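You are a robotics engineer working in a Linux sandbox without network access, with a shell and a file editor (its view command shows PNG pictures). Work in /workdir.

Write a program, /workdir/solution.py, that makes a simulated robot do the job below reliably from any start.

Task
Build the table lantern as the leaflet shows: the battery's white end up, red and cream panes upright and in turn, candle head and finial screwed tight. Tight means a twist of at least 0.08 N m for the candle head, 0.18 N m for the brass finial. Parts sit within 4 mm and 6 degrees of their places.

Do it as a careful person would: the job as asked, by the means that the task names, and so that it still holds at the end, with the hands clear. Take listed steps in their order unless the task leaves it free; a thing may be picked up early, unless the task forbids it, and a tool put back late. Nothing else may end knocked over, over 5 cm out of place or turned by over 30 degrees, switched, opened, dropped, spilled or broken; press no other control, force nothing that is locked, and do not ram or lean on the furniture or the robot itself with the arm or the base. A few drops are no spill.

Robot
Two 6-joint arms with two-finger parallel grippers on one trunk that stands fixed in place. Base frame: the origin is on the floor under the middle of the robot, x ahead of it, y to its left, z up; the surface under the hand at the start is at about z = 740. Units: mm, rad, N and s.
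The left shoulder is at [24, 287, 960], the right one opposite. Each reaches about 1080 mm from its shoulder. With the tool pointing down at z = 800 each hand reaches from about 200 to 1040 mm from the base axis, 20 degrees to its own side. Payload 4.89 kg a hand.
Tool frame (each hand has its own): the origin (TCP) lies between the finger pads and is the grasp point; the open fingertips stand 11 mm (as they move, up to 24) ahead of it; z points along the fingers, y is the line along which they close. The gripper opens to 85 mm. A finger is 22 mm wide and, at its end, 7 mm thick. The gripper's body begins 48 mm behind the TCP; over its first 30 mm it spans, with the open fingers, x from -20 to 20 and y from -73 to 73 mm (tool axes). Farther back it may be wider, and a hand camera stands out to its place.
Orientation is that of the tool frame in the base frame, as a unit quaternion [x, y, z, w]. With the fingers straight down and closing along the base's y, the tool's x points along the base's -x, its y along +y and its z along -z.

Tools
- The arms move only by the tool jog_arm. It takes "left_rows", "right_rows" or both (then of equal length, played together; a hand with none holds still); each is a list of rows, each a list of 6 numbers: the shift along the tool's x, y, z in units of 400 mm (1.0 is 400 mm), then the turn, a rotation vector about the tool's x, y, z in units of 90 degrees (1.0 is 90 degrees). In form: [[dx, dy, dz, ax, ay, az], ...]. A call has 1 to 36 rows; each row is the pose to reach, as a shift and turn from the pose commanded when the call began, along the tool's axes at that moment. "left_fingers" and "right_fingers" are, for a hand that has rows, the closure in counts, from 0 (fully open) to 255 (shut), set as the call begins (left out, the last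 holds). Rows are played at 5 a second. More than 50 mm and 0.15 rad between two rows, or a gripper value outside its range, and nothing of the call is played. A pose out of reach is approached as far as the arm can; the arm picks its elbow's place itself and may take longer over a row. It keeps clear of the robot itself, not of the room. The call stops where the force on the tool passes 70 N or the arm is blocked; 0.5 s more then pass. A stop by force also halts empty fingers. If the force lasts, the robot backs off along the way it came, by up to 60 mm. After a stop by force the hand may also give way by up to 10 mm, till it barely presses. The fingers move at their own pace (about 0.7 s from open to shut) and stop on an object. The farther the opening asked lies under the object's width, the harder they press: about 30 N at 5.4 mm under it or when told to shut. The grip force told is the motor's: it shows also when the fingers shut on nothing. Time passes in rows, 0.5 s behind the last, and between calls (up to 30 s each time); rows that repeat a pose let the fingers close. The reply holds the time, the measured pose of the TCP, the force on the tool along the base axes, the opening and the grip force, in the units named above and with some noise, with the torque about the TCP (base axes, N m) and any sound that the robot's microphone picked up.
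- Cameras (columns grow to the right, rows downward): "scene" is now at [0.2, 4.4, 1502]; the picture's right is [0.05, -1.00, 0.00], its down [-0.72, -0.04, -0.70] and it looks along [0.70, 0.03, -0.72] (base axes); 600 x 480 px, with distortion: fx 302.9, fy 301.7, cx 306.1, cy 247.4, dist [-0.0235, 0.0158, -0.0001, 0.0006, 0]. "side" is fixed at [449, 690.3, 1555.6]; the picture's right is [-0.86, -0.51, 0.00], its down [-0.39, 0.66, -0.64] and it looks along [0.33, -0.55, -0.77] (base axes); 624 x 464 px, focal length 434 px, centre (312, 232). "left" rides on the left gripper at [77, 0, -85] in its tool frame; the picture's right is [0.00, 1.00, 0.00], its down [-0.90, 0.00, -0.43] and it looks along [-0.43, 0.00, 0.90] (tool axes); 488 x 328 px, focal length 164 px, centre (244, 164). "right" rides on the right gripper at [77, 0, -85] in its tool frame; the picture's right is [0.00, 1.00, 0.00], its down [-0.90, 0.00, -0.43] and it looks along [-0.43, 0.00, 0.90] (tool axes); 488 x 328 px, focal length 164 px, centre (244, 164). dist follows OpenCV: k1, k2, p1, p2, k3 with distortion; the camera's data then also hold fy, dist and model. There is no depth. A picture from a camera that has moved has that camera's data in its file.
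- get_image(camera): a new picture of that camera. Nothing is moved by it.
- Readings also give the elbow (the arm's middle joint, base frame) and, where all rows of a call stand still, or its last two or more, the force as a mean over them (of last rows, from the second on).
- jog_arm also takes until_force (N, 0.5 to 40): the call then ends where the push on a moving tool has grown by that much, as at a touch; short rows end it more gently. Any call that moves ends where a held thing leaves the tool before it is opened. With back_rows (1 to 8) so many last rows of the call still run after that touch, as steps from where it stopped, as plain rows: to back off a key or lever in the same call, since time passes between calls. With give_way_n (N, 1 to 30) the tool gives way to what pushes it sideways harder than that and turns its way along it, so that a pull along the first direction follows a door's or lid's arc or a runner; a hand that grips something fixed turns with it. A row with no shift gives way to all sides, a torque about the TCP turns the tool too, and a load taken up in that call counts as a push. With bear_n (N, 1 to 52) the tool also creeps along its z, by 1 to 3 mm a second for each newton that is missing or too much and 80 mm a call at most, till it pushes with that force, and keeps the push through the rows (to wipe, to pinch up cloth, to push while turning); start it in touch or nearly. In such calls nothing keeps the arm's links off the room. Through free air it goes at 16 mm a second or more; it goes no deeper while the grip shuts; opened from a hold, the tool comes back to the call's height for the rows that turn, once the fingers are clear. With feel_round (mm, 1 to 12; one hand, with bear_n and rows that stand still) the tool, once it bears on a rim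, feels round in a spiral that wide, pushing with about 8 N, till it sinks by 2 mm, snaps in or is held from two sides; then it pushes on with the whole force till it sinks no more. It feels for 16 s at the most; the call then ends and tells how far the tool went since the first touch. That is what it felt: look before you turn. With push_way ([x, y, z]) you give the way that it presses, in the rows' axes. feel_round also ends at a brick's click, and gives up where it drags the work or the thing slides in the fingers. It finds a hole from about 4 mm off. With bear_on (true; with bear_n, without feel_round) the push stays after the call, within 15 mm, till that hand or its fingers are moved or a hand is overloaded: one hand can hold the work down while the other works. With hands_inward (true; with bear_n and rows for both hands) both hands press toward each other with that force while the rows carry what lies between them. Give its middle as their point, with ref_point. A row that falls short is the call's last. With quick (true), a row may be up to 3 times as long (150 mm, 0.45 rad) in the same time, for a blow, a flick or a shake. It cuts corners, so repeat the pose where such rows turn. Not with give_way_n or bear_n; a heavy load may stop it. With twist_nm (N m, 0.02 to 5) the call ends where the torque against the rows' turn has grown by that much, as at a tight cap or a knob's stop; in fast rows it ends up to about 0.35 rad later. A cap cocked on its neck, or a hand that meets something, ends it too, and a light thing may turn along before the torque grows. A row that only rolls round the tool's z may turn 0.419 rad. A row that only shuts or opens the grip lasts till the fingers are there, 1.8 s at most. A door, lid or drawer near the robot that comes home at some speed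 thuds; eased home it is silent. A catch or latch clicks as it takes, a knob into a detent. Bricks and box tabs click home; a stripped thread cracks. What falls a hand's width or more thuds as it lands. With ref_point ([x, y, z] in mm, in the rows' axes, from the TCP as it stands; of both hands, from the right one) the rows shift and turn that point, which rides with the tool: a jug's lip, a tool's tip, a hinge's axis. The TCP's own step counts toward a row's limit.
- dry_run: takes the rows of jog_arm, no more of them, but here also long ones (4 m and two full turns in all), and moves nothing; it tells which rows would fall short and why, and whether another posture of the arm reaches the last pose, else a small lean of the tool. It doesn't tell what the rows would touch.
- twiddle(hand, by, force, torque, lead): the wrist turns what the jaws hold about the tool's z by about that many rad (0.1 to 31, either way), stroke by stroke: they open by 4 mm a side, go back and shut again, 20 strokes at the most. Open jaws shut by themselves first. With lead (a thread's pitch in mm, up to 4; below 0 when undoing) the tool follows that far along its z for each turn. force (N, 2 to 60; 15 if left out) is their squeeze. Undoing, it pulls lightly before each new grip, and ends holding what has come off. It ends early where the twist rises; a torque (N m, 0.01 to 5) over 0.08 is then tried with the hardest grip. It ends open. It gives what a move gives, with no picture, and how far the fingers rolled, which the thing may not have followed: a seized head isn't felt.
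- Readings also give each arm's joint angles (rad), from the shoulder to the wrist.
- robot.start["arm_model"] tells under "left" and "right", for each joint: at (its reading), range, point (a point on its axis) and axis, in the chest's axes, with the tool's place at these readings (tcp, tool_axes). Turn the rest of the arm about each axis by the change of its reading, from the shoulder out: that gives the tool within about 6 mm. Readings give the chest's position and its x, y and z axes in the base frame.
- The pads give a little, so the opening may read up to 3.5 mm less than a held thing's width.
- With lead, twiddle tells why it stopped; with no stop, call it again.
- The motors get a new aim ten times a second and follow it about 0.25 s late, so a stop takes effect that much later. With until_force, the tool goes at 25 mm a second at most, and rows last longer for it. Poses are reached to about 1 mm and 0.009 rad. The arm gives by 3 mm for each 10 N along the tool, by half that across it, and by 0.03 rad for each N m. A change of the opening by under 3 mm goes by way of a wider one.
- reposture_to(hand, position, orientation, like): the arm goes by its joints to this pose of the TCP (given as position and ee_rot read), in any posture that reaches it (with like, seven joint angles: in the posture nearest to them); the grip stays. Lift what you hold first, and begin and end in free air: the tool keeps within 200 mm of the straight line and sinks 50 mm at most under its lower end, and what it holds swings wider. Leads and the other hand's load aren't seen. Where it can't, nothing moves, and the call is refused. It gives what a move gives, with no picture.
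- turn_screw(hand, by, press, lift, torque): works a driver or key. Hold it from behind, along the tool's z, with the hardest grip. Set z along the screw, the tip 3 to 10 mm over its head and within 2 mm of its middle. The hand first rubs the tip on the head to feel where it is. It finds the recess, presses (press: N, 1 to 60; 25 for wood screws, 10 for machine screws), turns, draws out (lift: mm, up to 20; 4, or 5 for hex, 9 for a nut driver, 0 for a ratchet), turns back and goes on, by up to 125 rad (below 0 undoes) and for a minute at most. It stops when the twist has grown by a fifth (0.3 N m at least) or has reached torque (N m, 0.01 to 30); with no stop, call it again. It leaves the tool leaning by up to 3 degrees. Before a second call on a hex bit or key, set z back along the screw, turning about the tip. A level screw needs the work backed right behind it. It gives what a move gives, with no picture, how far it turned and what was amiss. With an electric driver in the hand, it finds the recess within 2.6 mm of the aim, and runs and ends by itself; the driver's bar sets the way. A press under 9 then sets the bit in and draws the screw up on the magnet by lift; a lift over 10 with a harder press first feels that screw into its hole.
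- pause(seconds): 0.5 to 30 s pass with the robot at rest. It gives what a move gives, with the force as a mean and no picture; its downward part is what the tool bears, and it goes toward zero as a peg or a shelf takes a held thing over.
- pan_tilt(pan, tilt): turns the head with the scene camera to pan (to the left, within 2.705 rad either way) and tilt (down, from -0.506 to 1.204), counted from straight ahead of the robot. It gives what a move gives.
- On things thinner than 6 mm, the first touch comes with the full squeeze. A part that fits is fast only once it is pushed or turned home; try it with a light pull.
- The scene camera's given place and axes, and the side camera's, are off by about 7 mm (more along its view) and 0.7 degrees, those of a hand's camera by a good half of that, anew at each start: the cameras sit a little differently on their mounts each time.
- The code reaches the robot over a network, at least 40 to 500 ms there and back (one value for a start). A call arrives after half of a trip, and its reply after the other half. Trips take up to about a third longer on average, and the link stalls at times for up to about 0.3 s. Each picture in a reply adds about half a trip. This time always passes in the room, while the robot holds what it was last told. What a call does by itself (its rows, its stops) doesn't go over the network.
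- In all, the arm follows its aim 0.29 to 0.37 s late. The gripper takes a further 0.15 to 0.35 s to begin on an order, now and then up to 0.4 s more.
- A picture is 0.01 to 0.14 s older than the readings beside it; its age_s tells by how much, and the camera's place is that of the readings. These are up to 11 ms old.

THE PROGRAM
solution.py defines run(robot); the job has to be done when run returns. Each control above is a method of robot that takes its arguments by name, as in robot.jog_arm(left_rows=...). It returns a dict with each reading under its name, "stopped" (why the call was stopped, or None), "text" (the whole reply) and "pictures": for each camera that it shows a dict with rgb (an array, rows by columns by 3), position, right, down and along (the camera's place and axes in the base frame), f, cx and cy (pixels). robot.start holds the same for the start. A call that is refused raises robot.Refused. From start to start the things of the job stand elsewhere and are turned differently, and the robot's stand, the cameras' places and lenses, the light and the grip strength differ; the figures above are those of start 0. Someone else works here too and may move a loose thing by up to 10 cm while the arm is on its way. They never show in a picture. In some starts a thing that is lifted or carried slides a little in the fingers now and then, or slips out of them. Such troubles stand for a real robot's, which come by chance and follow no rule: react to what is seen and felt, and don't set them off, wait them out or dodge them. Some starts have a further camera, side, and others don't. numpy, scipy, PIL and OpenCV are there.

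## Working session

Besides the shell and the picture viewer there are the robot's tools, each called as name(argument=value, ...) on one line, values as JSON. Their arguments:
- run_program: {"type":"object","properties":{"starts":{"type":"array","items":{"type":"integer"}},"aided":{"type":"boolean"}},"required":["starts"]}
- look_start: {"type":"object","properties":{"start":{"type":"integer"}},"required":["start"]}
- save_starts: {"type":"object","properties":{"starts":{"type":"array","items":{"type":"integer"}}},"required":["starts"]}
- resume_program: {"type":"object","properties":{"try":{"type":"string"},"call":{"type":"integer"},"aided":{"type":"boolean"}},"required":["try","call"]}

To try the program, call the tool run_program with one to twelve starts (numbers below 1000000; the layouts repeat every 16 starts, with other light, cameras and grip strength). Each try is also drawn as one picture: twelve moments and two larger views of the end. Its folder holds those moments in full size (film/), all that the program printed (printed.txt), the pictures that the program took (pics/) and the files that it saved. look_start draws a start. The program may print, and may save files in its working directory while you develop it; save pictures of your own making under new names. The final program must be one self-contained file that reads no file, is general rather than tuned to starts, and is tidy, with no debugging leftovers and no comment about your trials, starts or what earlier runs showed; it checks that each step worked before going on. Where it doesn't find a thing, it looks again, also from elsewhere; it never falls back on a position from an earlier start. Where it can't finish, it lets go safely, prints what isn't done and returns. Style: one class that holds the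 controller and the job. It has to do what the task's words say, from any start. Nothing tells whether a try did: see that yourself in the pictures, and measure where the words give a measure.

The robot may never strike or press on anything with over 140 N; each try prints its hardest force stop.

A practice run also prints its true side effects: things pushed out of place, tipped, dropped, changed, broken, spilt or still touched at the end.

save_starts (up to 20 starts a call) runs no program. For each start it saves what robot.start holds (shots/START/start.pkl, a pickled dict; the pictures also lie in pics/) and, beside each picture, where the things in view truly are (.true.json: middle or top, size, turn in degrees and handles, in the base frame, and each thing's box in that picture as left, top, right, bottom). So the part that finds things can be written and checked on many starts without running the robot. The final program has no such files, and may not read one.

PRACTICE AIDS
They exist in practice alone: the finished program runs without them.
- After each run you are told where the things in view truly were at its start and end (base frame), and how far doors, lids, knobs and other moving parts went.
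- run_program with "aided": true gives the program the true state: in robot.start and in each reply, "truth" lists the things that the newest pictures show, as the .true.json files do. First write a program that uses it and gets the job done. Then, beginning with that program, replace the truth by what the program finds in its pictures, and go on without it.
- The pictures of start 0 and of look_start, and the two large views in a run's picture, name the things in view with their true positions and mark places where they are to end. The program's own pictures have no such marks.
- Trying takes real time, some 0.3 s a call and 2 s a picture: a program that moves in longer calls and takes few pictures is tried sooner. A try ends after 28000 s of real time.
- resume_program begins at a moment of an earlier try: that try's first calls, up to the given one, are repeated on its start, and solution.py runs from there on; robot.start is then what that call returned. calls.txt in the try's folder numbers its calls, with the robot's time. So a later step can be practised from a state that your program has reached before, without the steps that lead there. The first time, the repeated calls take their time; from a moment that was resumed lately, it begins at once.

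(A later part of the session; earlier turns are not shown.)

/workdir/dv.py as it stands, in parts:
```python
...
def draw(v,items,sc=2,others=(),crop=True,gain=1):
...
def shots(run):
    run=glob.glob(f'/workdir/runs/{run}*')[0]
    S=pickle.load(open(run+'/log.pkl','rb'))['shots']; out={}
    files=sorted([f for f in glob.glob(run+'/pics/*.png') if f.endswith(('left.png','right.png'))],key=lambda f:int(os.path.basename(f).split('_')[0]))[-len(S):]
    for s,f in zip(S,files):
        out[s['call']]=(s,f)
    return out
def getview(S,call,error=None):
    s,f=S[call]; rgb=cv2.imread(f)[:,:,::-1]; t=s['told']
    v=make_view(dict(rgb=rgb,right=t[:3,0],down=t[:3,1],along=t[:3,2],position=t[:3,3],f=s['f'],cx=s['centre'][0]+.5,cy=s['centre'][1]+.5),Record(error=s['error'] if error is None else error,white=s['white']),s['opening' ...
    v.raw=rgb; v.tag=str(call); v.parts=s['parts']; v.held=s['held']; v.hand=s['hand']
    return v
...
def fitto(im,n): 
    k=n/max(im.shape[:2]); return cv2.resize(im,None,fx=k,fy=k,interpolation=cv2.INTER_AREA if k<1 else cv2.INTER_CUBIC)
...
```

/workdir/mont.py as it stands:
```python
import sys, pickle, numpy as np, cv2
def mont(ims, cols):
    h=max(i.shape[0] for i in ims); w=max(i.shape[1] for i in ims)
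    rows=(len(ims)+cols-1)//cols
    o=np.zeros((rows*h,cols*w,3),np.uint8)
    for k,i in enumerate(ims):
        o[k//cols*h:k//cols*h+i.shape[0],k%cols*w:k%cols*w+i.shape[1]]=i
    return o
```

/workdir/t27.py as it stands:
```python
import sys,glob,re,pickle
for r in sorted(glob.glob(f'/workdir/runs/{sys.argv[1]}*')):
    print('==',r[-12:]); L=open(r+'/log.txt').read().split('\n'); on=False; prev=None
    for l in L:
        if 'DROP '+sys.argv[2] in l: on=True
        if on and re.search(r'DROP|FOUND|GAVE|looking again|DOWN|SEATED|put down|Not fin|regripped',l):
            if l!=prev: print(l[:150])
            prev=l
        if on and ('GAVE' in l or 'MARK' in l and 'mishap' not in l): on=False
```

```bash
cd /workdir; for s in 47:5 50:0 46:5 49:2 49:3 42:0 45:0 45:4; do echo "== $s"; grep -A28 "DROP pane ${s#*:}" runs/026_start${s%:*}/log.txt | grep -v MARK | cut -c1-120; done
```

```text
== 47:5
[589] DROP pane 5 14 20 (734.8,-43.8,937.9 y15.0 l1.2)
[590]     < jog_arm heard: thud
the pane was dropped on purpose; looking again
[602]   loose pane (852.8,441.0,761.0 y50.8 l60.5) s0.47 n117 0.14 False 0.34
[602]   loose pane (817.3,349.9,742.0 y-112.0 l2.3) s0.45 n142 0.11 False 0.39
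[602]   loose pane (699.0,-63.1,742.0 y-47.9 l90.0) s0.51 n118 0.14 False -0.02
[602]   loose pane (668.3,31.8,765.9 y28.5 l1.7) s0.43 n227 -0.05 True 0.5
[602]   loose pane (804.6,-120.4,746.0 y4.0 l6.3) s0.17 n215 -0.02 True 0.26
[615]   loose pane (611.0,4.4,748.3 y41.5 l88.8) s0.96 n322 0.32 False 1.14
[615]   loose pane (569.2,2.4,742.0 y60.1 l90.0) s0.91 n142 0.14 False 0.52
[615]   loose pane (868.1,536.4,765.2 y-125.9 l70.0) s0.40 n237 0.19 False 0.32
[623]   loose pane (575.2,9.9,742.0 y12.1 l90.0) s0.82 n183 0.22 False 0.59
[623]   loose pane (526.4,-89.0,747.6 y56.5 l88.8) s0.84 n350 0.26 False 0.99
[623]   loose pane (600.4,-31.5,740.0 y-22.6 l0.0) s0.28 n347 0.08 False 0.32
[623]   loose pane (666.9,32.7,766.8 y23.1 l3.5) s0.34 n203 -0.02 True 0.41
[623]   loose pane (805.1,-119.5,746.0 y-2.0 l3.7) s0.05 n43 0.0 True 0.13
[623] FOUND pane (610.3,3.7,750.1 y-123.5 l91.2) [568.32 -42.65 748.89] 0.99 False
[623] plan pane 1 2 False
[623] plan pane 24 2 ('left', '(0.0,-20.0,108.5 y-90.0 l120.0)', '(564.4,528.7,762.0 y7.8 l150.0)', 46)
[623] plan pane 1 1 False
no hand can take the pane as it lies; looking again
[631]   loose pane (668.8,-73.0,746.1 y15.6 l92.6) s0.75 n198 0.27 False 0.62
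[631]   loose pane (599.7,-34.8,870.5 y-8.3 l180.0) s0.30 n343 0.08 False 0.34
[631]   loose pane (526.5,-89.0,747.2 y59.8 l88.5) s0.86 n345 0.25 False 0.99
[631]   loose pane (667.4,33.2,766.2 y20.8 l5.5) s0.36 n210 -0.0 True 0.44
[631]   loose pane (805.1,-119.5,746.0 y-2.3 l3.9) s0.05 n44 0.0 True 0.14
[631] FOUND pane (610.4,3.6,750.4 y-120.2 l91.5) [568.48 -42.73 748.83] 0.99 False
== 50:0
[497] DROP pane 0 17 22 (782.2,56.6,940.5 y-17.0 l2.9)
[498]     < jog_arm heard: thud
the pane was dropped on purpose; looking again
[508]   loose pane (933.4,61.3,742.0 y-88.9 l90.0) s0.80 n276 0.35 False 1.01
[508]   loose pane (903.1,21.3,742.0 y84.8 l90.0) s0.37 n260 0.15 False 0.45
[508]   loose pane (942.6,102.7,742.0 y-20.9 l90.0) s0.31 n262 0.23 False 0.45
[508]   loose pane (724.7,107.9,765.9 y155.5 l3.3) s0.49 n221 -0.0 True 0.56
[508]   loose pane (922.8,-56.1,745.9 y-9.9 l10.1) s0.36 n173 -0.07 True 0.43
[515]   loose pane (1038.4,23.8,870.5 y8.8 l180.0) s0.41 n242 0.24 False 0.55
[515]   loose pane (1108.3,-58.8,742.0 y-87.0 l90.0) s0.00 n0 0.63 False 0.42
[515]   loose pane (1031.0,145.5,865.0 y72.6 l180.0) s0.44 n187 0.45 False 0.72
[515]   loose pane (724.9,106.3,766.0 y165.9 l4.6) s0.65 n116 0.0 True 0.68
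[515]   loose pane (924.3,-56.3,745.9 y2.3 l12.4) s0.30 n20 0.05 True 0.31
[522]   loose pane (1147.9,200.4,742.0 y-47.6 l90.0) s0.00 n0 0.61 False 0.42
[522]   loose pane (1097.2,186.5,749.6 y163.7 l69.9) s0.70 n198 0.29 False 0.85
[522]   loose pane (1056.3,161.6,742.0 y20.2 l90.0) s0.00 n0 0.45 False 0.32
[522]   loose pane (722.5,106.9,766.0 y169.3 l3.3) s0.62 n148 -0.01 True 0.66
[522]   loose pane (920.9,-55.6,745.8 y0.1 l9.0) s0.19 n104 0.0 True 0.26
[522] FOUND pane (1097.2,186.5,749.6 y163.7 l69.9) [1059.94  141.14  771.09] 0.85 False
[522] plan pane 1 2 False
[522] plan pane 10 2 ('left', '(0.0,-19.1,106.8 y-90.0 l105.0)', '(646.4,236.8,761.1 y-29.4 l165.0)', 33)
[522] plan pane 1 1 False
no hand can take the pane as it lies; looking again
[531]   loose pane (1139.4,189.1,742.0 y-109.8 l90.0) s0.00 n0 0.53 False 0.37
[531]   loose pane (1121.1,210.5,742.0 y69.8 l90.0) s0.61 n14 0.09 False 0.36
[531]   loose pane (1141.4,92.7,742.0 y-106.5 l90.0) s0.60 n28 0.21 False 0.54
[531]   loose pane (723.9,105.3,766.2 y173.3 l2.4) s0.52 n163 -0.01 True 0.58
== 46:5
[643] DROP pane 5 10 24 (867.1,-273.8,939.3 y-12.0 l2.9)
[644]     < jog_arm heard: thud
the pane was dropped on purpose; looking again
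[654]   loose pane (837.1,-159.6,740.0 y-127.0 l0.0) s0.52 n226 0.13 False 0.57
[654]   loose pane (643.8,-186.5,742.0 y-158.9 l90.0) s0.58 n113 0.12 False 0.03
[654]   loose pane (734.8,-214.4,742.0 y31.4 l90.0) s0.63 n101 0.06 False -0.06
[654]   loose pane (731.9,-22.1,766.2 y29.2 l0.5) s0.34 n222 -0.03 True 0.41
[654]   loose pane (899.2,-268.5,746.0 y-11.9 l4.0) s0.45 n127 -0.03 True 0.5
[661]   loose pane (814.3,-245.2,770.0 y72.9 l90.0) s0.45 n254 0.36 False 0.68
[661]   loose pane (829.0,-202.0,865.0 y40.7 l180.0) s0.38 n345 0.09 False 0.42
[661]   loose pane (858.0,-176.5,740.0 y112.7 l0.0) s0.33 n322 -0.01 False 0.32
[661]   loose pane (732.0,-21.7,766.1 y31.3 l0.4) s0.24 n75 0.03 True 0.32
[661]   loose pane (899.5,-268.0,746.1 y-11.3 l4.6) s0.24 n268 -0.0 True 0.33
[668]   loose pane (1129.5,-52.5,742.0 y76.2 l90.0) s0.29 n196 0.29 False 0.47
[668]   loose pane (1055.9,-112.9,740.7 y-158.9 l26.9) s0.49 n186 0.5 False 0.81
[668]   loose pane (1148.8,-67.6,742.0 y-170.6 l90.0) s0.70 n193 0.2 False 0.79
[668]   loose pane (734.1,-23.7,766.2 y33.9 l3.4) s0.35 n284 -0.0 True 0.43
[668]   loose pane (898.6,-269.5,746.2 y-11.2 l8.0) s0.38 n157 0.0 True 0.44
[675]   loose pane (1013.7,-109.0,742.0 y66.7 l90.0) s0.32 n202 0.32 False 0.52
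[675]   loose pane (1059.7,0.7,742.0 y-112.3 l90.0) s0.48 n125 0.1 False 0.5
[675]   loose pane (1050.6,-99.9,740.0 y-62.4 l0.0) s0.37 n214 0.15 False 0.45
[675]   loose pane (731.5,-21.5,766.0 y30.3 l4.0) s0.33 n212 -0.02 True 0.4
[675]   loose pane (899.5,-267.8,745.9 y-12.2 l7.6) s0.30 n189 0.0 True 0.38
[688]   loose pane (737.1,-3.3,859.5 y160.1 l180.0) s0.51 n165 0.03 False 0.42
[688]   loose pane (938.0,-169.2,770.0 y121.2 l90.0) s0.32 n225 0.07 False 0.14
[688]   loose pane (914.5,-90.2,742.8 y140.1 l33.7) s0.45 n187 0.15 False 0.39
[700]   loose pane (837.2,-138.4,770.0 y-104.6 l90.0) s0.54 n287 0.14 False 0.61
[700]   loose pane (620.7,-300.4,742.0 y-156.8 l90.0) s0.56 n183 0.15 False 0.06
== 49:2
[519] DROP pane 2 12 21 (772.2,-157.5,940.2 y3.2 l2.2)
[520]     < jog_arm heard: thud
the pane was dropped on purpose; looking again
[529]   loose pane (722.5,-113.8,742.0 y-15.7 l90.0) s0.77 n221 0.38 False 0.98
[529]   loose pane (668.8,-114.2,742.0 y-7.5 l90.0) s0.60 n175 0.12 False 0.64
[529]   loose pane (684.6,-92.9,859.5 y-146.7 l180.0) s0.34 n264 0.26 False 0.51
[529]   loose pane (641.2,-11.5,766.1 y-21.9 l2.5) s0.34 n219 -0.04 True 0.42
[529]   loose pane (811.4,-199.9,746.0 y9.0 l2.3) s0.22 n68 -0.03 True 0.28
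[529] FOUND pane (722.5,-113.8,742.0 y-15.7 l90.0) [670.12 -79.81 742.  ] 0.98 False
[529] plan pane 1 2 False
[529] plan pane 59 2 ('right', '(-0.0,-20.0,108.5 y-90.0 l120.0)', '(614.3,-150.6,762.0 y7.0 l150.0)', 45)
[529] plan pane 1 1 ('right', '(-0.0,-20.0,17.5 y-90.0 l60.0)', '(707.9,-104.3,762.0 y-33.0 l150.0)', 81)
[532]   track pane (716.8,-114.7,742.0 y-18.1 l90.0) s0.72 n93 [-5.78 -0.91]
[534]   track pane (718.7,-115.8,742.0 y-20.7 l90.0) s0.45 n104 [ 1.95 -1.09]
[540]   gripped 59.7 25.0 [-0.1, -0.4, 0.1]
[547]     < jog_arm stopped in row 9 (right hand): touch
[547]   put down True (721.5,-138.1,741.8 y176.6 l89.9) [-1.3, 0.4, 1.2]
[557]   loose pane (974.6,-132.2,742.0 y144.7 l90.0) s0.09 n126 0.09 False 0.15
[557]   loose pane (915.5,-127.0,799.3 y-171.8 l110.8) s0.67 n147 0.35 False 0.85
[557]   loose pane (923.3,-99.9,742.0 y114.5 l90.0) s0.00 n0 0.48 False 0.34
[557]   loose pane (717.3,-117.8,740.9 y-44.3 l90.9) s0.09 n323 -0.0 True 0.19
[564]   loose pane (971.2,-15.5,740.0 y24.4 l0.0) s0.32 n152 0.37 False 0.55
[564]   loose pane (1052.3,-51.9,865.0 y176.2 l180.0) s0.00 n0 0.26 False 0.18
[564]   loose pane (1104.1,-122.7,742.0 y-18.9 l90.0) s0.00 n77 0.56 False 0.39
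[564]   loose pane (718.3,-116.3,742.7 y115.0 l88.5) s0.11 n188 0.06 True 0.24
[571]   loose pane (1088.3,-10.5,770.0 y-124.8 l90.0) s0.00 n0 0.23 False 0.16
[571]   loose pane (964.2,40.5,742.0 y96.3 l90.0) s0.00 n0 0.61 False 0.42
[571]   loose pane (999.0,-19.8,740.0 y-31.6 l0.0) s0.51 n36 0.27 False 0.55
== 49:3
[622] DROP pane 3 21 25 (709.4,49.6,939.1 y-17.0 l0.3)
the pane was dropped on purpose; looking again
[633]   loose pane (725.3,-136.3,742.0 y-174.3 l90.0) s0.72 n231 0.51 False 1.03
[633]   loose pane (724.9,-149.2,742.0 y10.9 l90.0) s0.28 n229 0.18 False 0.38
[633]   loose pane (683.6,-113.1,742.0 y36.7 l90.0) s0.72 n191 0.2 False 0.81
[633]   loose pane (689.1,104.3,766.1 y148.4 l2.3) s0.41 n241 -0.04 True 0.48
[633]   loose pane (817.7,-236.5,746.3 y11.7 l7.2) s0.76 n89 0.0 True 0.75
[642]   loose pane (1006.1,-134.3,742.0 y-178.6 l90.0) s0.36 n16 0.2 False 0.32
[642]   loose pane (1034.5,-73.3,742.0 y-152.9 l90.0) s0.16 n22 0.12 False 0.18
[642]   loose pane (878.6,-62.1,835.4 y144.5 l123.9) s0.30 n178 0.32 False 0.49
[642]   loose pane (689.3,105.0,766.1 y155.4 l1.7) s0.43 n12 0.0 True 0.29
[642]   loose pane (818.0,-234.8,746.0 y10.1 l3.8) s0.29 n106 -0.02 True 0.36
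[654]   loose pane (604.6,-156.4,742.0 y-89.2 l90.0) s0.64 n348 0.39 False 0.89
[654]   loose pane (603.0,-107.4,742.0 y139.0 l90.0) s0.18 n342 0.26 False 0.35
[654]   loose pane (711.3,-107.9,742.0 y-80.7 l90.0) s0.26 n301 0.25 False 0.42
[666]   loose pane (723.1,-137.7,742.0 y105.8 l90.0) s0.78 n372 0.49 False 1.09
[666]   loose pane (1144.6,324.3,742.0 y162.4 l90.0) s0.28 n174 0.18 False 0.38
[666]   loose pane (738.5,-198.8,742.0 y27.3 l90.0) s0.28 n408 0.01 False 0.28
[678]   loose pane (596.7,-156.9,742.0 y89.9 l90.0) s0.70 n271 0.35 False 0.91
[678]   loose pane (725.2,-155.5,742.0 y48.2 l90.0) s0.26 n294 0.2 False 0.39
[678]   loose pane (724.3,-145.4,851.2 y-45.3 l138.4) s0.53 n189 0.13 False 0.48
GAVE UP pane 3 the pane was not found
[678] plan pane 1 2 ('right', '(-0.0,0.0,118.4 y-0.0 l180.0)', '(822.7,-262.8,864.3 y10.1 l177.0)', 40)
[682]   track pane rack (814.4,-216.9,740.0 y10.3 l0.0) s0.93 n110 [-0.4  0.1]
[682]   in rack (823.5,-268.9,746.0 y10.3 l2.9) s0.98 n85 [ 0.19  0.04 -0.  ]
[682]   in rack (829.9,-303.3,746.0 y10.0 l3.3) s0.90 n86 [-0.08 -0.17  0.01]
[684]   track pane rack (814.6,-217.0,740.0 y10.2 l0.0) s0.93 n113 [ 0.21 -0.03]
[684]   in rack (823.8,-268.8,746.0 y10.2 l3.0) s0.97 n89 [ 0.11  0.14 -0.01]
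== 42:0
[619] DROP pane 0 13 24 (789.7,-66.0,940.7 y25.3 l1.4)
[620]     < jog_arm heard: thud
the pane was dropped on purpose; looking again
[632]   loose pane (816.5,-38.5,742.0 y-15.7 l90.0) s0.64 n225 0.41 False 0.89
[632]   loose pane (777.4,258.6,742.0 y1.8 l90.0) s0.00 n0 0.19 False 0.13
[632]   loose pane (769.0,397.7,760.8 y-46.9 l83.8) s0.53 n158 0.13 False 0.38
[632]   loose pane (751.3,34.7,766.4 y95.1 l1.3) s0.48 n211 -0.08 True 0.55
[632]   loose pane (802.7,-98.1,746.3 y0.4 l1.4) s0.53 n210 -0.02 True 0.59
[632] FOUND pane (816.5,-38.5,742.0 y-15.7 l90.0) [808.98  23.56 742.  ] 0.89 False
[632] plan pane 1 2 False
[632] plan pane 65 2 ('right', '(0.0,19.3,110.0 y-90.0 l135.0)', '(704.2,-431.3,761.3 y-103.1 l135.0)', 63)
[632] plan pane 1 1 False
no hand can take the pane as it lies; looking again
[640]   loose pane (931.1,18.5,742.0 y-4.6 l90.0) s0.75 n180 0.22 False 0.84
[640]   loose pane (1033.5,29.4,865.0 y-54.6 l180.0) s0.00 n0 0.28 False 0.19
[640]   loose pane (955.2,60.8,742.0 y-43.8 l90.0) s0.61 n84 0.15 False 0.63
[640]   loose pane (752.7,35.3,766.7 y103.6 l1.9) s0.37 n315 -0.14 True 0.46
[640]   loose pane (803.0,-97.8,746.1 y2.5 l1.2) s0.56 n123 -0.0 True 0.6
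[647]   loose pane (1081.8,-23.2,742.0 y152.6 l90.0) s0.00 n0 0.24 False 0.17
[647]   loose pane (981.9,154.6,859.6 y-168.1 l148.1) s0.63 n41 0.18 False 0.59
[647]   loose pane (1157.9,82.9,742.0 y100.6 l90.0) s0.00 n0 0.52 False 0.37
[647]   loose pane (750.2,34.3,766.2 y100.7 l1.1) s0.29 n222 -0.04 True 0.37
[647]   loose pane (803.0,-97.3,745.8 y9.8 l5.6) s0.33 n145 0.11 True 0.47
[654]   loose pane (1106.8,127.9,865.0 y-155.5 l180.0) s0.00 n0 0.36 False 0.25
[654]   loose pane (1145.8,80.2,742.0 y116.1 l90.0) s0.00 n0 0.51 False 0.35
[654]   loose pane (1098.0,129.8,865.0 y-84.1 l180.0) s0.00 n0 0.2 False 0.14
[654]   loose pane (749.5,34.7,766.2 y98.6 l2.7) s0.33 n119 0.01 True 0.4
== 45:0
[501] DROP pane 0 18 28 (817.3,-11.6,938.2 y36.2 l0.9)
[502]     < jog_arm heard: thud
the pane was dropped on purpose; looking again
[514]   loose pane (760.6,70.8,742.0 y67.4 l90.0) s0.81 n128 0.25 False 0.9
[514]   loose pane (818.2,1.7,740.0 y-42.5 l0.0) s0.46 n271 0.2 False 0.58
[514]   loose pane (902.7,69.2,742.0 y-102.7 l90.0) s0.32 n226 0.29 False 0.51
[514]   loose pane (761.3,36.2,765.8 y88.9 l1.1) s0.46 n203 -0.04 True 0.53
[514]   loose pane (888.1,-45.3,745.7 y-11.9 l5.8) s0.35 n201 -0.01 True 0.42
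[514] FOUND pane (848.1,-18.5,742.0 y-126.0 l90.0) [804.33  26.18 742.  ] 0.9 False
[514] plan pane 1 2 False
[514] plan pane 65 2 ('right', '(-0.0,-19.3,110.0 y90.0 l135.0)', '(752.8,-355.5,761.3 y-25.6 l135.0)', 61)
[514] plan pane 1 1 False
no hand can take the pane as it lies; looking again
[522]   loose pane (1054.2,77.1,742.0 y-122.1 l90.0) s0.46 n8 0.59 False 0.57
[522]   loose pane (1021.8,27.6,870.5 y126.7 l180.0) s0.12 n177 0.37 False 0.37
[522]   loose pane (1058.2,-51.0,742.0 y26.2 l90.0) s0.99 n25 0.23 False 0.78
[522]   loose pane (762.3,36.1,766.3 y95.3 l1.4) s0.41 n275 -0.09 True 0.49
[522]   loose pane (887.5,-43.9,746.4 y-16.2 l3.8) s0.18 n199 -0.04 True 0.27
[523]   SHORT (476.0,466.2,1120.0 y13.8 l180.0) (477.5,470.6,1118.0 y13.8 l179.7) [-0.447, -0.218, 0.0, 1.826, 1.602, 1.
[532]   loose pane (848.6,-16.6,742.0 y179.4 l90.0) s0.73 n193 0.33 False 0.91
[532]   loose pane (1109.5,-97.2,740.0 y75.6 l0.0) s0.10 n242 -0.02 False 0.1
[532]   loose pane (902.3,-72.0,738.1 y-103.0 l80.6) s0.47 n140 0.24 False 0.34
[532]   loose pane (762.5,37.0,765.8 y103.1 l0.8) s0.37 n142 0.01 True 0.44
[532]   loose pane (888.1,-44.4,746.1 y-15.7 l2.1) s0.38 n194 0.04 True 0.48
[533]   SHORT (527.5,-449.7,1120.0 y31.9 l180.0) (522.3,-450.3,1118.3 y31.6 l179.3) [-0.365, -0.115, 0.0, 1.742, 1.627, 
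[535]   SHORT (806.2,139.0,1120.0 y-130.1 l180.0) (805.4,134.1,1119.5 y-129.9 l179.7) [0.199, 0.829, 0.0, 0.445, 1.271, 
[541]   loose pane (1195.4,6.3,742.0 y14.3 l90.0) s0.00 n0 0.48 False 0.34
== 45:4
[961] DROP pane 4 9 27 (837.1,-184.9,939.0 y-17.7 l4.4)
[962]     < jog_arm heard: thud
the pane was dropped on purpose; looking again
[971]   loose pane (766.7,67.7,742.0 y-55.3 l90.0) s0.78 n145 0.29 False 0.91
[971]   loose pane (836.6,-177.7,769.3 y-152.9 l88.4) s0.96 n251 0.61 False 1.32
[971]   loose pane (854.5,-80.5,870.5 y47.4 l180.0) s0.47 n191 0.24 False 0.49
[971]   loose pane (640.6,24.3,766.0 y-85.5 l0.3) s0.65 n207 -0.02 True 0.71
[971]   loose pane (849.2,-180.6,746.1 y-17.7 l1.8) s0.55 n191 -0.0 True 0.61
[978]   loose pane (1003.3,18.2,740.0 y173.6 l0.0) s0.34 n179 0.43 False 0.62
[978]   loose pane (1001.0,-46.6,742.0 y103.7 l90.0) s0.64 n79 0.2 False 0.68
[978]   loose pane (991.8,-36.5,865.0 y136.3 l180.0) s0.41 n234 0.18 False 0.51
[978]   loose pane (637.8,24.4,766.0 y-84.7 l0.0) s0.00 n0 0.0 True 0.1
[978]   loose pane (849.5,-180.8,746.3 y-18.2 l1.0) s0.32 n241 -0.04 True 0.4
[981]   SHORT (780.5,78.5,1120.0 y-133.5 l180.0) (780.4,83.0,1115.3 y-133.7 l179.9) [0.269, 0.805, 0.0, 0.501, 1.304, 1.
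[987]   loose pane (986.6,10.7,865.0 y130.2 l180.0) s0.37 n240 0.27 False 0.54
[987]   loose pane (1065.1,-47.7,742.0 y74.5 l90.0) s0.00 n0 0.51 False 0.36
[987]   loose pane (1005.9,-17.5,753.6 y-27.2 l94.9) s0.57 n20 -0.04 False 0.33
[987]   loose pane (638.1,23.7,766.0 y-90.4 l3.0) s0.22 n163 -0.06 True 0.3
[987]   loose pane (849.5,-180.4,746.0 y-19.4 l3.7) s0.42 n16 0.04 True 0.34
[994]   loose pane (1191.4,15.9,742.0 y12.0 l90.0) s0.00 n0 0.51 False 0.36
[994]   loose pane (1076.6,41.6,742.0 y76.6 l90.0) s0.34 n49 0.0 False 0.26
[994]   loose pane (997.1,45.3,865.0 y-153.4 l180.0) s0.39 n245 0.37 False 0.63
[994]   loose pane (636.6,24.2,766.1 y-81.9 l1.9) s0.23 n74 0.0 True 0.29
[994]   loose pane (850.1,-180.2,746.0 y-26.2 l5.7) s0.29 n100 0.0 True 0.35
[1007]   loose pane (839.3,-172.8,769.2 y176.4 l87.3) s0.83 n268 0.56 False 1.18
[1007]   loose pane (864.9,-135.2,755.1 y-56.5 l39.0) s0.58 n235 0.49 False 0.77
[1007]   loose pane (903.6,-202.8,742.0 y-73.7 l90.0) s0.40 n110 0.14 False 0.45
[1019]   loose pane (876.8,-53.7,773.5 y158.4 l92.1) s0.75 n361 0.63 False 1.14
```

```bash
cd /workdir; cat > t28.py <<'EOF'
# montage of circle views: run:lastcall ...
from dv import *
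ims=[]
for a in sys.argv[1:]:
    r,c=a.split(':'); S=shots(r); cs=[k for k in S if k<=int(c)][-3:]
    for k in cs:
        v=getview(S,k); im=draw(v,[],2,crop=False,gain=1.4); ims.append(fitto(im,500))
cv2.imwrite('v/a.png',mont(ims,3))
EOF
python3 t28.py 026_start47:623 026_start50:508 026_start46:661 026_start42:632
```

```text
(no output)
```

View /workdir/v/a.png

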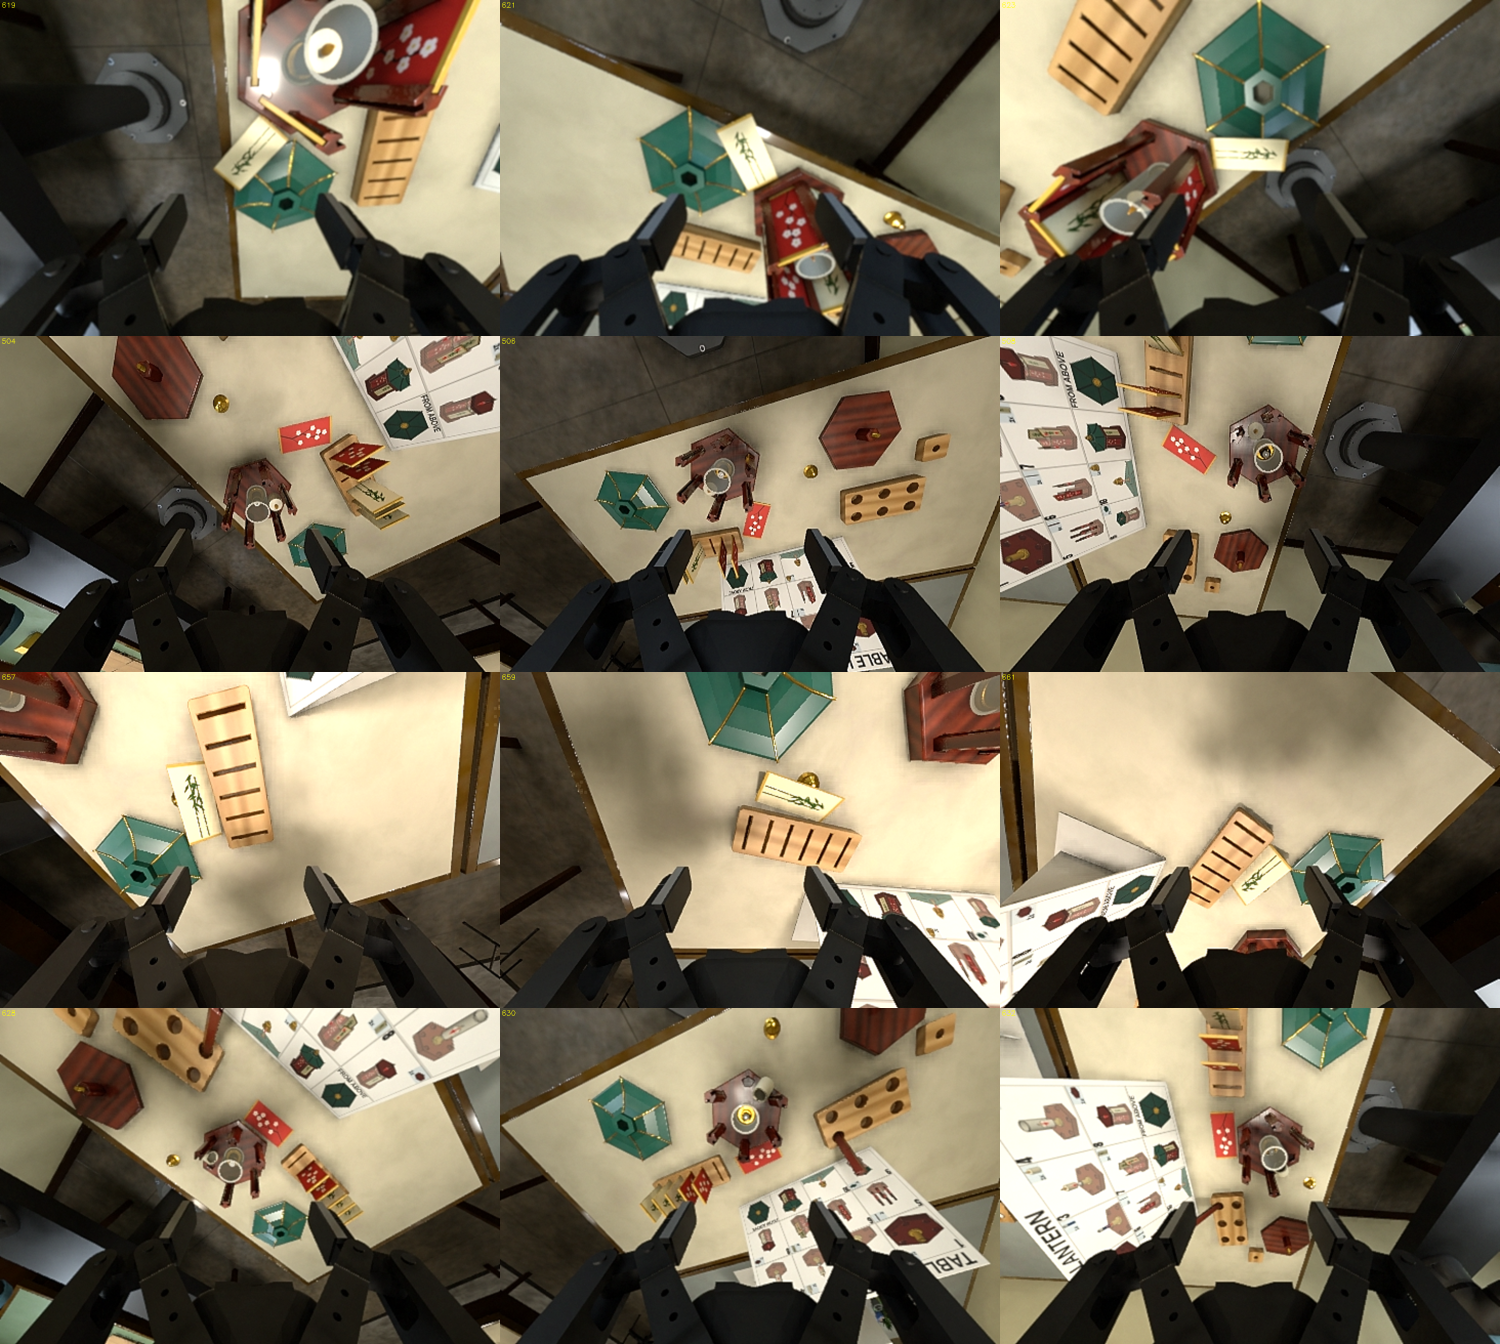

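```bash
cd /workdir; for r in runs/0*; do [ -f $r/log.txt ] && grep -H -B3 -A40 "slipped out" $r/log.txt | grep -E "slipped out|FOUND|left the tool" | cut -c1-210; done | sed 's/runs\///; s/\/log.txt//' | head -50; ls runs | tr '\n' ' '
```

```text
021_start17-[534]     < jog_arm heard: thud | stopped in row 13 (left hand): the held thing left the tool; the commanded pose is now the measured one
021_start17:the crown slipped out of the fingers; trying again
021_start17:    raise RuntimeError(f"the {kind} slipped out of the fingers")
021_start17:RuntimeError: the crown slipped out of the fingers
022_start20-[163]     < jog_arm heard: thud | stopped in row 8 (left hand): the held thing left the tool; the commanded pose is now the measured one
022_start20:the battery slipped out of the fingers; trying again
022_start20:    raise RuntimeError(f"the {kind} slipped out of the fingers")
022_start20:RuntimeError: the battery slipped out of the fingers
022_start21-[212]     < jog_arm stopped in row 10 (left hand): the held thing left the tool; the commanded pose is now the measured one
022_start21:the chimney slipped out of the fingers; trying again
022_start21:    raise RuntimeError(f"the {kind} slipped out of the fingers")
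022_start21:RuntimeError: the chimney slipped out of the fingers
022_start24-[251]     < jog_arm heard: thud | stopped in row 20 (left hand): the held thing left the tool; the commanded pose is now the measured one
022_start24:the post slipped out of the fingers; trying again
022_start24:    raise RuntimeError(f"the {kind} slipped out of the fingers")
022_start24:RuntimeError: the post slipped out of the fingers
022_start25:the post slipped out of the fingers; trying again
022_start25:    raise RuntimeError(f"the {kind} slipped out of the fingers")
022_start25:RuntimeError: the post slipped out of the fingers
022_start26-[497]     < jog_arm stopped in row 11 (left hand): the held thing left the tool; the commanded pose is now the measured one
022_start26:the crown slipped out of the fingers; trying again
022_start26:    raise RuntimeError(f"the {kind} slipped out of the fingers")
022_start26:RuntimeError: the crown slipped out of the fingers
024_start20-[89]     < jog_arm stopped in row 10 (left hand): the held thing left the tool; the commanded pose is now the measured one
024_start20:the base slipped out of the fingers; looking again
024_start20-[98] FOUND base (809.4,262.6,740.0 y-28.8 l0.0) s0.94 n401 (809.4,262.6,740.0 y-28.8 l0.0)
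024_start20:the post slipped out of the fingers; looking again
024_start20-[252] FOUND post (799.3,545.7,747.9 y-85.0 l90.0) s0.79 n19 (799.3,545.7,747.9 y-85.0 l90.0)
024_start20-[260] FOUND post (799.3,546.1,747.9 y-84.6 l90.0) s1.00 n21 (799.3,546.1,747.9 y-84.6 l90.0)
024_start20-[268] FOUND post (799.5,545.9,747.9 y-84.3 l90.0) s1.00 n21 (799.5,545.9,747.9 y-84.3 l90.0)
024_start20-[276] FOUND post (800.4,546.3,747.9 y-84.3 l90.0) s0.99 n18 (800.4,546.3,747.9 y-84.3 l90.0)
025_start28-[142]     < jog_arm heard: thud | stopped in row 17 (left hand): the held thing left the tool; the commanded pose is now the measured one
025_start28:the battery slipped out of the fingers; looking again
025_start28-[158] FOUND battery (750.3,253.7,746.9 y-161.4 l90.0) s0.91 n118 (750.3,253.7,746.9 y-161.4 l90.0) False
025_start36-[192]     < jog_arm stopped in row 10 (right hand): the held thing left the tool; the commanded pose is now the measured one
025_start36:the chimney slipped out of the fingers; looking again
025_start36-[212] FOUND chimney (897.0,322.2,766.3 y139.6 l90.0) s0.86 n145 (897.0,322.2,766.3 y139.6 l90.0) False
025_start37-[289]     < jog_arm heard: thud | stopped in row 11 (left hand): the held thing left the tool; the commanded pose is now the measured one
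025_start37:the post slipped out of the fingers; looking again
025_start37-[304] FOUND post (613.8,235.9,749.9 y-173.9 l90.0) s0.92 n199 (755.2,251.0,749.9 y6.1 l90.0) False
025_start37-[331] FOUND post (680.4,364.5,740.0 y19.8 l0.0) s0.91 n227 (680.4,364.5,740.0 y19.8 l0.0) False
025_start37-[344]     < jog_arm heard: thud | stopped in row 19 (left hand): the held thing left the tool; the commanded pose is now the measured one
025_start37:the post slipped out of the fingers; looking again
025_start37-[359] FOUND post (680.6,302.7,749.1 y-154.7 l90.0) s0.76 n163 (809.1,363.5,749.1 y25.3 l90.0) False
025_start37-[387] FOUND post (609.7,379.3,740.0 y40.9 l0.0) s0.91 n217 (609.7,379.3,740.0 y40.9 l0.0) False
025_start37-[592]     < jog_arm stopped in row 7 (right hand): the held thing left the tool; the commanded pose is now the measured one
025_start37:the pane slipped out of the fingers; looking again
025_start37-[605] FOUND pane (857.0,13.7,746.0 y2.9 l3.1) s0.90 n262 (857.0,13.7,746.0 y2.9 l3.1) True
025_start38-[142]     < jog_arm heard: thud | stopped in row 11 (left hand): the held thing left the tool; the commanded pose is now the measured one
025_start38:the battery slipped out of the fingers; looking again
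002_start1 003_start0 004_start0 005_start0 006_start0 007_start16 007_start17 007_start18 007_start19 007_start20 007_start21 007_start22 007_start23 008_start0 009_start0 010_start0 011_start0 012_start0 013_start0 014_start0 015_start0 016_start0 017_start0 018_start0 019_start0 020_start0 021_start17 021_start18 022_start19 022_start20 022_start21 022_start22 022_start23 022_start24 022_start25 022_start26 023_start22 024_start20 024_start21 025_start27 025_start28 025_start29 025_start30 025_start31 025_start32 025_start33 025_start34 025_start35 025_start36 025_start37 025_start38 026_start39 026_start40 026_start41 026_start42 026_start43 026_start44 026_start45 026_start46 026_start47 026_start48 026_start49 026_start50 
```

```bash
cd /workdir; for k in post crown roof finial candle; do python3 t27.py 026 $k | cut -c1-130 | awk '{if ($0 ~ /^==/) {h=$0; next}; if ($0 ~ /on purpose/) next; if ($0 ~ /DROP/) {n=0; printf "%s ", substr(h,13)}; n++; if (n<=5 || $0 ~ /GAVE|SEATED|Not fin/) print}'; done | grep -v "put down\|DOWN.* 0 True"
```

```text
t39 [485] DROP post 5 4 35 (851.8,400.8,824.6 y-171.3 l0.4)
[539] FOUND post (838.3,395.9,745.8 y-16.9 l16.3) [818.88 391.29 814.06] 0.7 False
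[565] DOWN post 1 True None [ 1.16 -3.13 21.23]
[568] DOWN post 2 True None [ 0.82  1.63 21.64]
GAVE UP post 5 the post was not found
t40 [329] DROP post 3 3 33 (894.5,382.6,799.9 y-173.3 l0.3)
[340] FOUND post (894.3,382.5,745.2 y-167.1 l0.3) [893.92 382.54 816.28] 0.87 True
[365] SEATED post (579.4,133.3,749.4 y156.1 l0.0) s0.88 n57 [ 0.08 -0.   -0.64]
t41 [392] DROP post 2 4 37 (845.3,520.5,825.1 y173.3 l0.4)
[402] FOUND post (847.4,520.5,745.5 y162.8 l0.5) [847.89 520.85 816.58] 0.88 True
[424] SEATED post (650.8,34.3,750.0 y93.7 l0.0) s0.94 n56 [-0.06 -0.31  0.01]
t42 [371] DROP post 2 16 30 (709.7,228.4,917.4 y142.6 l0.3)
[388] FOUND post (812.7,276.2,770.0 y-150.1 l85.4) [753.27 237.48 775.66] 1.01 False
[420] FOUND post (580.1,-79.5,740.0 y-176.5 l0.0) [580.1  -79.49 811.1 ] 1.03 False
[447] SEATED post (682.1,98.7,750.1 y96.2 l0.1) s0.95 n57 [-0.14 -0.    0.15]
t43 [448] DROP post 5 3 42 (938.0,407.1,800.5 y165.7 l0.4)
[465] FOUND post (1042.5,483.5,749.9 y60.7 l90.0) [1007.76  421.51  749.9 ] 1.27 False
no hand can take the post as it lies; looking again
[473] FOUND post (1042.6,483.3,749.9 y60.8 l90.0) [1007.92  421.27  749.9 ] 1.29 False
no hand can take the post as it lies; looking again
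GAVE UP post 5 the post could not be handled
t44 [262] DROP post 2 7 38 (768.5,616.6,894.0 y-179.2 l0.2)
[279] FOUND post (767.6,617.5,745.6 y-170.5 l0.1) [767.64 617.39 816.68] 1.24 True
[303] SEATED post (631.2,89.3,749.8 y84.8 l0.1) s0.94 n58 [-0.18 -0.25 -0.21]
t45 [366] DROP post 2 7 32 (834.4,439.1,893.1 y-177.4 l0.1)
[383] FOUND post (833.3,438.5,745.8 y-168.0 l0.3) [833.04 438.29 816.88] 1.16 True
[404] SEATED post (692.6,100.6,749.6 y95.7 l0.1) s0.91 n56 [-0.13 -0.1  -0.45]
t46 [331] DROP post 3 18 31 (755.2,151.7,918.0 y161.6 l0.5)
[349] FOUND post (613.4,92.6,747.9 y114.1 l90.0) [584.35 157.46 747.88] 1.22 False
[380] FOUND post (645.5,245.7,740.0 y-58.6 l0.0) [645.51 245.73 811.1 ] 1.01 False
[404] SEATED post (643.6,70.7,750.2 y147.5 l0.0) s0.92 n58 [ 0.37 -0.16  0.18]
t47 [349] DROP post 3 26 32 (580.7,129.2,909.4 y146.5 l0.4)
[361] FOUND post (581.6,128.9,749.8 y146.8 l0.2) [581.31 128.95 820.94] 1.09 False
t48 [304] DROP post 3 20 34 (705.8,140.4,914.2 y161.2 l0.1)
[322] FOUND post (785.9,263.2,749.9 y54.9 l90.0) [745.06 205.04 749.9 ] 1.25 False
[350] FOUND post (600.1,119.8,740.0 y-178.3 l0.0) [600.13 119.84 811.1 ] 1.07 False
[377] SEATED post (603.6,13.5,749.7 y150.8 l0.0) s0.92 n57 [ 0.08  0.01 -0.34]
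t49 [315] DROP post 3 20 28 (606.7,80.9,919.0 y157.6 l0.2)
[336] FOUND post (630.6,-94.4,749.1 y-41.9 l90.0) [577.63 -46.94 749.12] 1.29 False
[368] FOUND post (565.3,-96.0,740.0 y-119.1 l0.0) [565.3  -96.02 811.1 ] 0.95 False
[395] SEATED post (600.0,74.3,750.0 y156.7 l0.0) s0.95 n58 [ 0.18 -0.05 -0.01]
t50 [385] DROP post 4 17 36 (821.4,258.7,917.0 y-143.3 l0.1)
[419] FOUND post (804.0,212.0,740.0 y-143.0 l0.0) [803.95 212.01 811.1 ] 1.08 False
[439] SEATED post (706.9,-19.2,750.0 y-83.6 l0.1) s0.91 n55 [-0.28  0.21  0.04]
t40 [722] DROP crown 19 25 (661.2,214.7,924.7 y-65.6 l0.1)
Not finished: the crown was not found. Not set in: 2 x pane, 1 x crown, 1 x roof, 1 x finial.
t41 [797] DROP crown 3 31 (639.3,452.9,775.5 y23.9 l0.0)
[808] FOUND crown (637.8,452.9,740.3 y23.2 l0.6) [638.11 453.18 779.29] 1.3 False
[834] SEATED crown (655.5,-34.8,882.6 y-26.6 l0.1) s0.98 n98 [-0.03  0.03  0.61]
t42 [879] DROP crown 9 26 (587.7,358.4,916.3 y-10.2 l0.1)
[896] FOUND crown (588.5,358.6,740.3 y-9.3 l0.3) [588.3  358.57 779.3 ] 1.33 False
[925] SEATED crown (689.5,30.2,882.5 y-23.7 l0.0) s0.96 n98 [-0.03  0.02  0.45]
t44 [739] DROP crown 24 29 (619.3,102.0,923.3 y-82.7 l0.4)
Not finished: the crown was not found. Not set in: 1 x pane, 1 x crown, 1 x roof, 1 x finial.
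t47 [677] DROP crown 5 24 (665.1,382.4,826.8 y5.9 l0.1)
[687] FOUND crown (666.6,383.2,740.2 y5.0 l0.9) [666.17 382.81 779.17] 1.34 False
[711] SEATED crown (640.0,89.0,882.7 y-33.2 l0.2) s0.97 n99 [-0.04 -0.    0.67]
t39 [936] DROP roof 3 25 (626.7,-235.0,777.7 y-25.5 l0.1)
[950] FOUND roof (625.4,-233.9,740.7 y-26.6 l0.1) [ 625.35 -233.87  763.7 ] 1.35 False
[980] SEATED roof (688.7,28.3,901.7 y-24.0 l0.0) s0.98 n118 [-0.04 -0.15  1.74]
t43 [797] DROP roof 15 30 (731.3,-318.5,991.7 y34.8 l0.3)
[815] FOUND roof (735.0,-313.1,740.0 y-22.2 l0.0) [ 734.98 -313.11  763.  ] 1.27 False
[841] SEATED roof (713.6,41.3,901.5 y35.4 l0.1) s0.98 n119 [ 0.08 -0.01  1.51]
t45 [1102] DROP roof 6 24 (623.2,-183.6,857.1 y4.0 l0.1)
[1112] FOUND roof (626.2,-181.3,740.7 y2.8 l0.2) [ 626.1  -181.34  763.7 ] 1.36 False
[1139] SEATED roof (700.1,29.4,901.7 y35.4 l0.1) s0.97 n118 [ 0.11 -0.13  1.69]
t46 [754] DROP roof 5 26 (689.8,-255.2,830.6 y18.1 l0.1)
[765] FOUND roof (688.7,-255.4,740.9 y16.9 l0.1) [ 688.66 -255.42  763.9 ] 1.36 False
[793] SEATED roof (702.5,33.7,901.6 y27.5 l0.2) s0.98 n118 [ 0.09 -0.09  1.62]
t48 [782] DROP roof 11 24 (657.1,-244.2,982.7 y-14.6 l0.3)
[800] FOUND roof (658.0,-243.7,740.8 y-15.4 l0.1) [ 657.96 -243.63  763.76] 1.36 False
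[826] SEATED roof (663.8,-21.1,901.6 y30.3 l0.1) s0.98 n118 [ 0.15 -0.01  1.58]
t49 [778] DROP roof 12 29 (599.6,-323.5,992.6 y-19.5 l0.1)
[796] FOUND roof (601.2,-314.3,740.0 y-18.1 l0.0) [ 601.19 -314.33  763.  ] 1.26 False
[823] SEATED roof (664.5,47.9,901.7 y37.4 l0.1) s0.94 n117 [0.12 0.15 1.74]
t46 [825] DROP finial 3 24 (818.9,-170.9,770.3 y14.7 l2.1)
[837] FOUND finial (785.0,-168.9,740.0 y0.0 l0.0) [ 785.02 -168.89  757.5 ] 1.18 False
[867] SEATED finial (701.8,34.9,946.4 y9.6 l0.1) s0.88 n67 [ 0.   -0.01  0.41]
t39 [214] DROP candle head 9 18 (592.2,173.7,852.2 y-1.0 l0.5)
[247] FOUND candle head (965.5,81.6,756.9 y94.4 l90.0) [967.96  49.65 756.86] 0.92 False
no hand can take the candle head as it lies; looking again
GAVE UP candle head the candle head was not found
t40 [185] DROP candle head 9 18 (601.0,273.6,852.5 y-2.1 l0.6)
[202] FOUND candle head (662.5,271.2,740.0 y-0.0 l0.0) [662.54 271.18 772.  ] 1.0 False
[224] SEATED candle head (643.4,104.5,794.6 y-99.3 l0.0) s0.89 n37 [-0.05 -0.24  0.32]
t41 [169] DROP candle head 6 24 (581.0,309.4,845.6 y0.0 l0.4)
[207] FOUND candle head (989.6,292.5,756.9 y97.4 l90.0) [993.66 260.8  756.85] 0.89 False
no hand can take the candle head as it lies; looking again
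GAVE UP candle head the candle head was not found
t42 [147] DROP candle head 11 15 (663.9,75.3,854.5 y3.2 l0.2)
[223] FOUND candle head (920.4,263.9,740.0 y-0.0 l0.0) [920.38 263.91 772.  ] 0.57 False
no hand can take the candle head as it lies; looking again
GAVE UP candle head the candle head was not found
t43 [176] DROP candle head 3 15 (594.5,94.4,777.8 y-0.0 l0.0)
[211] FOUND candle head (1023.9,61.9,756.9 y-86.1 l90.0) [1026.12   29.95  756.85] 0.89 False
no hand can take the candle head as it lies; looking again
[219] FOUND candle head (1023.6,67.0,756.9 y-86.4 l90.0) [1025.66   35.08  756.85] 0.92 False
no hand can take the candle head as it lies; looking again
GAVE UP candle head the candle head was not found
t45 [175] DROP candle head 14 17 (690.3,51.9,851.7 y-20.9 l0.3)
[192] FOUND candle head (980.0,129.6,756.9 y-87.2 l90.0) [981.57  97.66 756.85] 0.91 False
no hand can take the candle head as it lies; looking again
GAVE UP candle head the candle head was not found
t48 [148] DROP candle head 12 22 (634.1,186.5,868.2 y-19.6 l0.4)
[165] FOUND candle head (643.7,152.8,740.0 y0.0 l0.0) [643.74 152.79 772.  ] 1.17 False
[190] SEATED candle head (665.0,-20.6,794.2 y-29.9 l0.0) s0.92 n35 [ 0.12 -0.06 -0.12]
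t49 [129] DROP candle head 3 16 (820.5,71.4,777.0 y0.0 l0.3)
GAVE UP candle head the candle head was not found
t50 [163] DROP candle head 10 15 (745.3,-14.9,852.7 y2.1 l0.1)
[198] FOUND candle head (1029.2,131.8,756.9 y96.7 l90.0) [1032.89  100.04  756.85] 0.91 False
no hand can take the candle head as it lies; looking again
[206] FOUND candle head (1030.2,132.8,756.9 y94.2 l90.0) [1032.6   100.89  756.85] 0.93 False
no hand can take the candle head as it lies; looking again
GAVE UP candle head the candle head was not found
```

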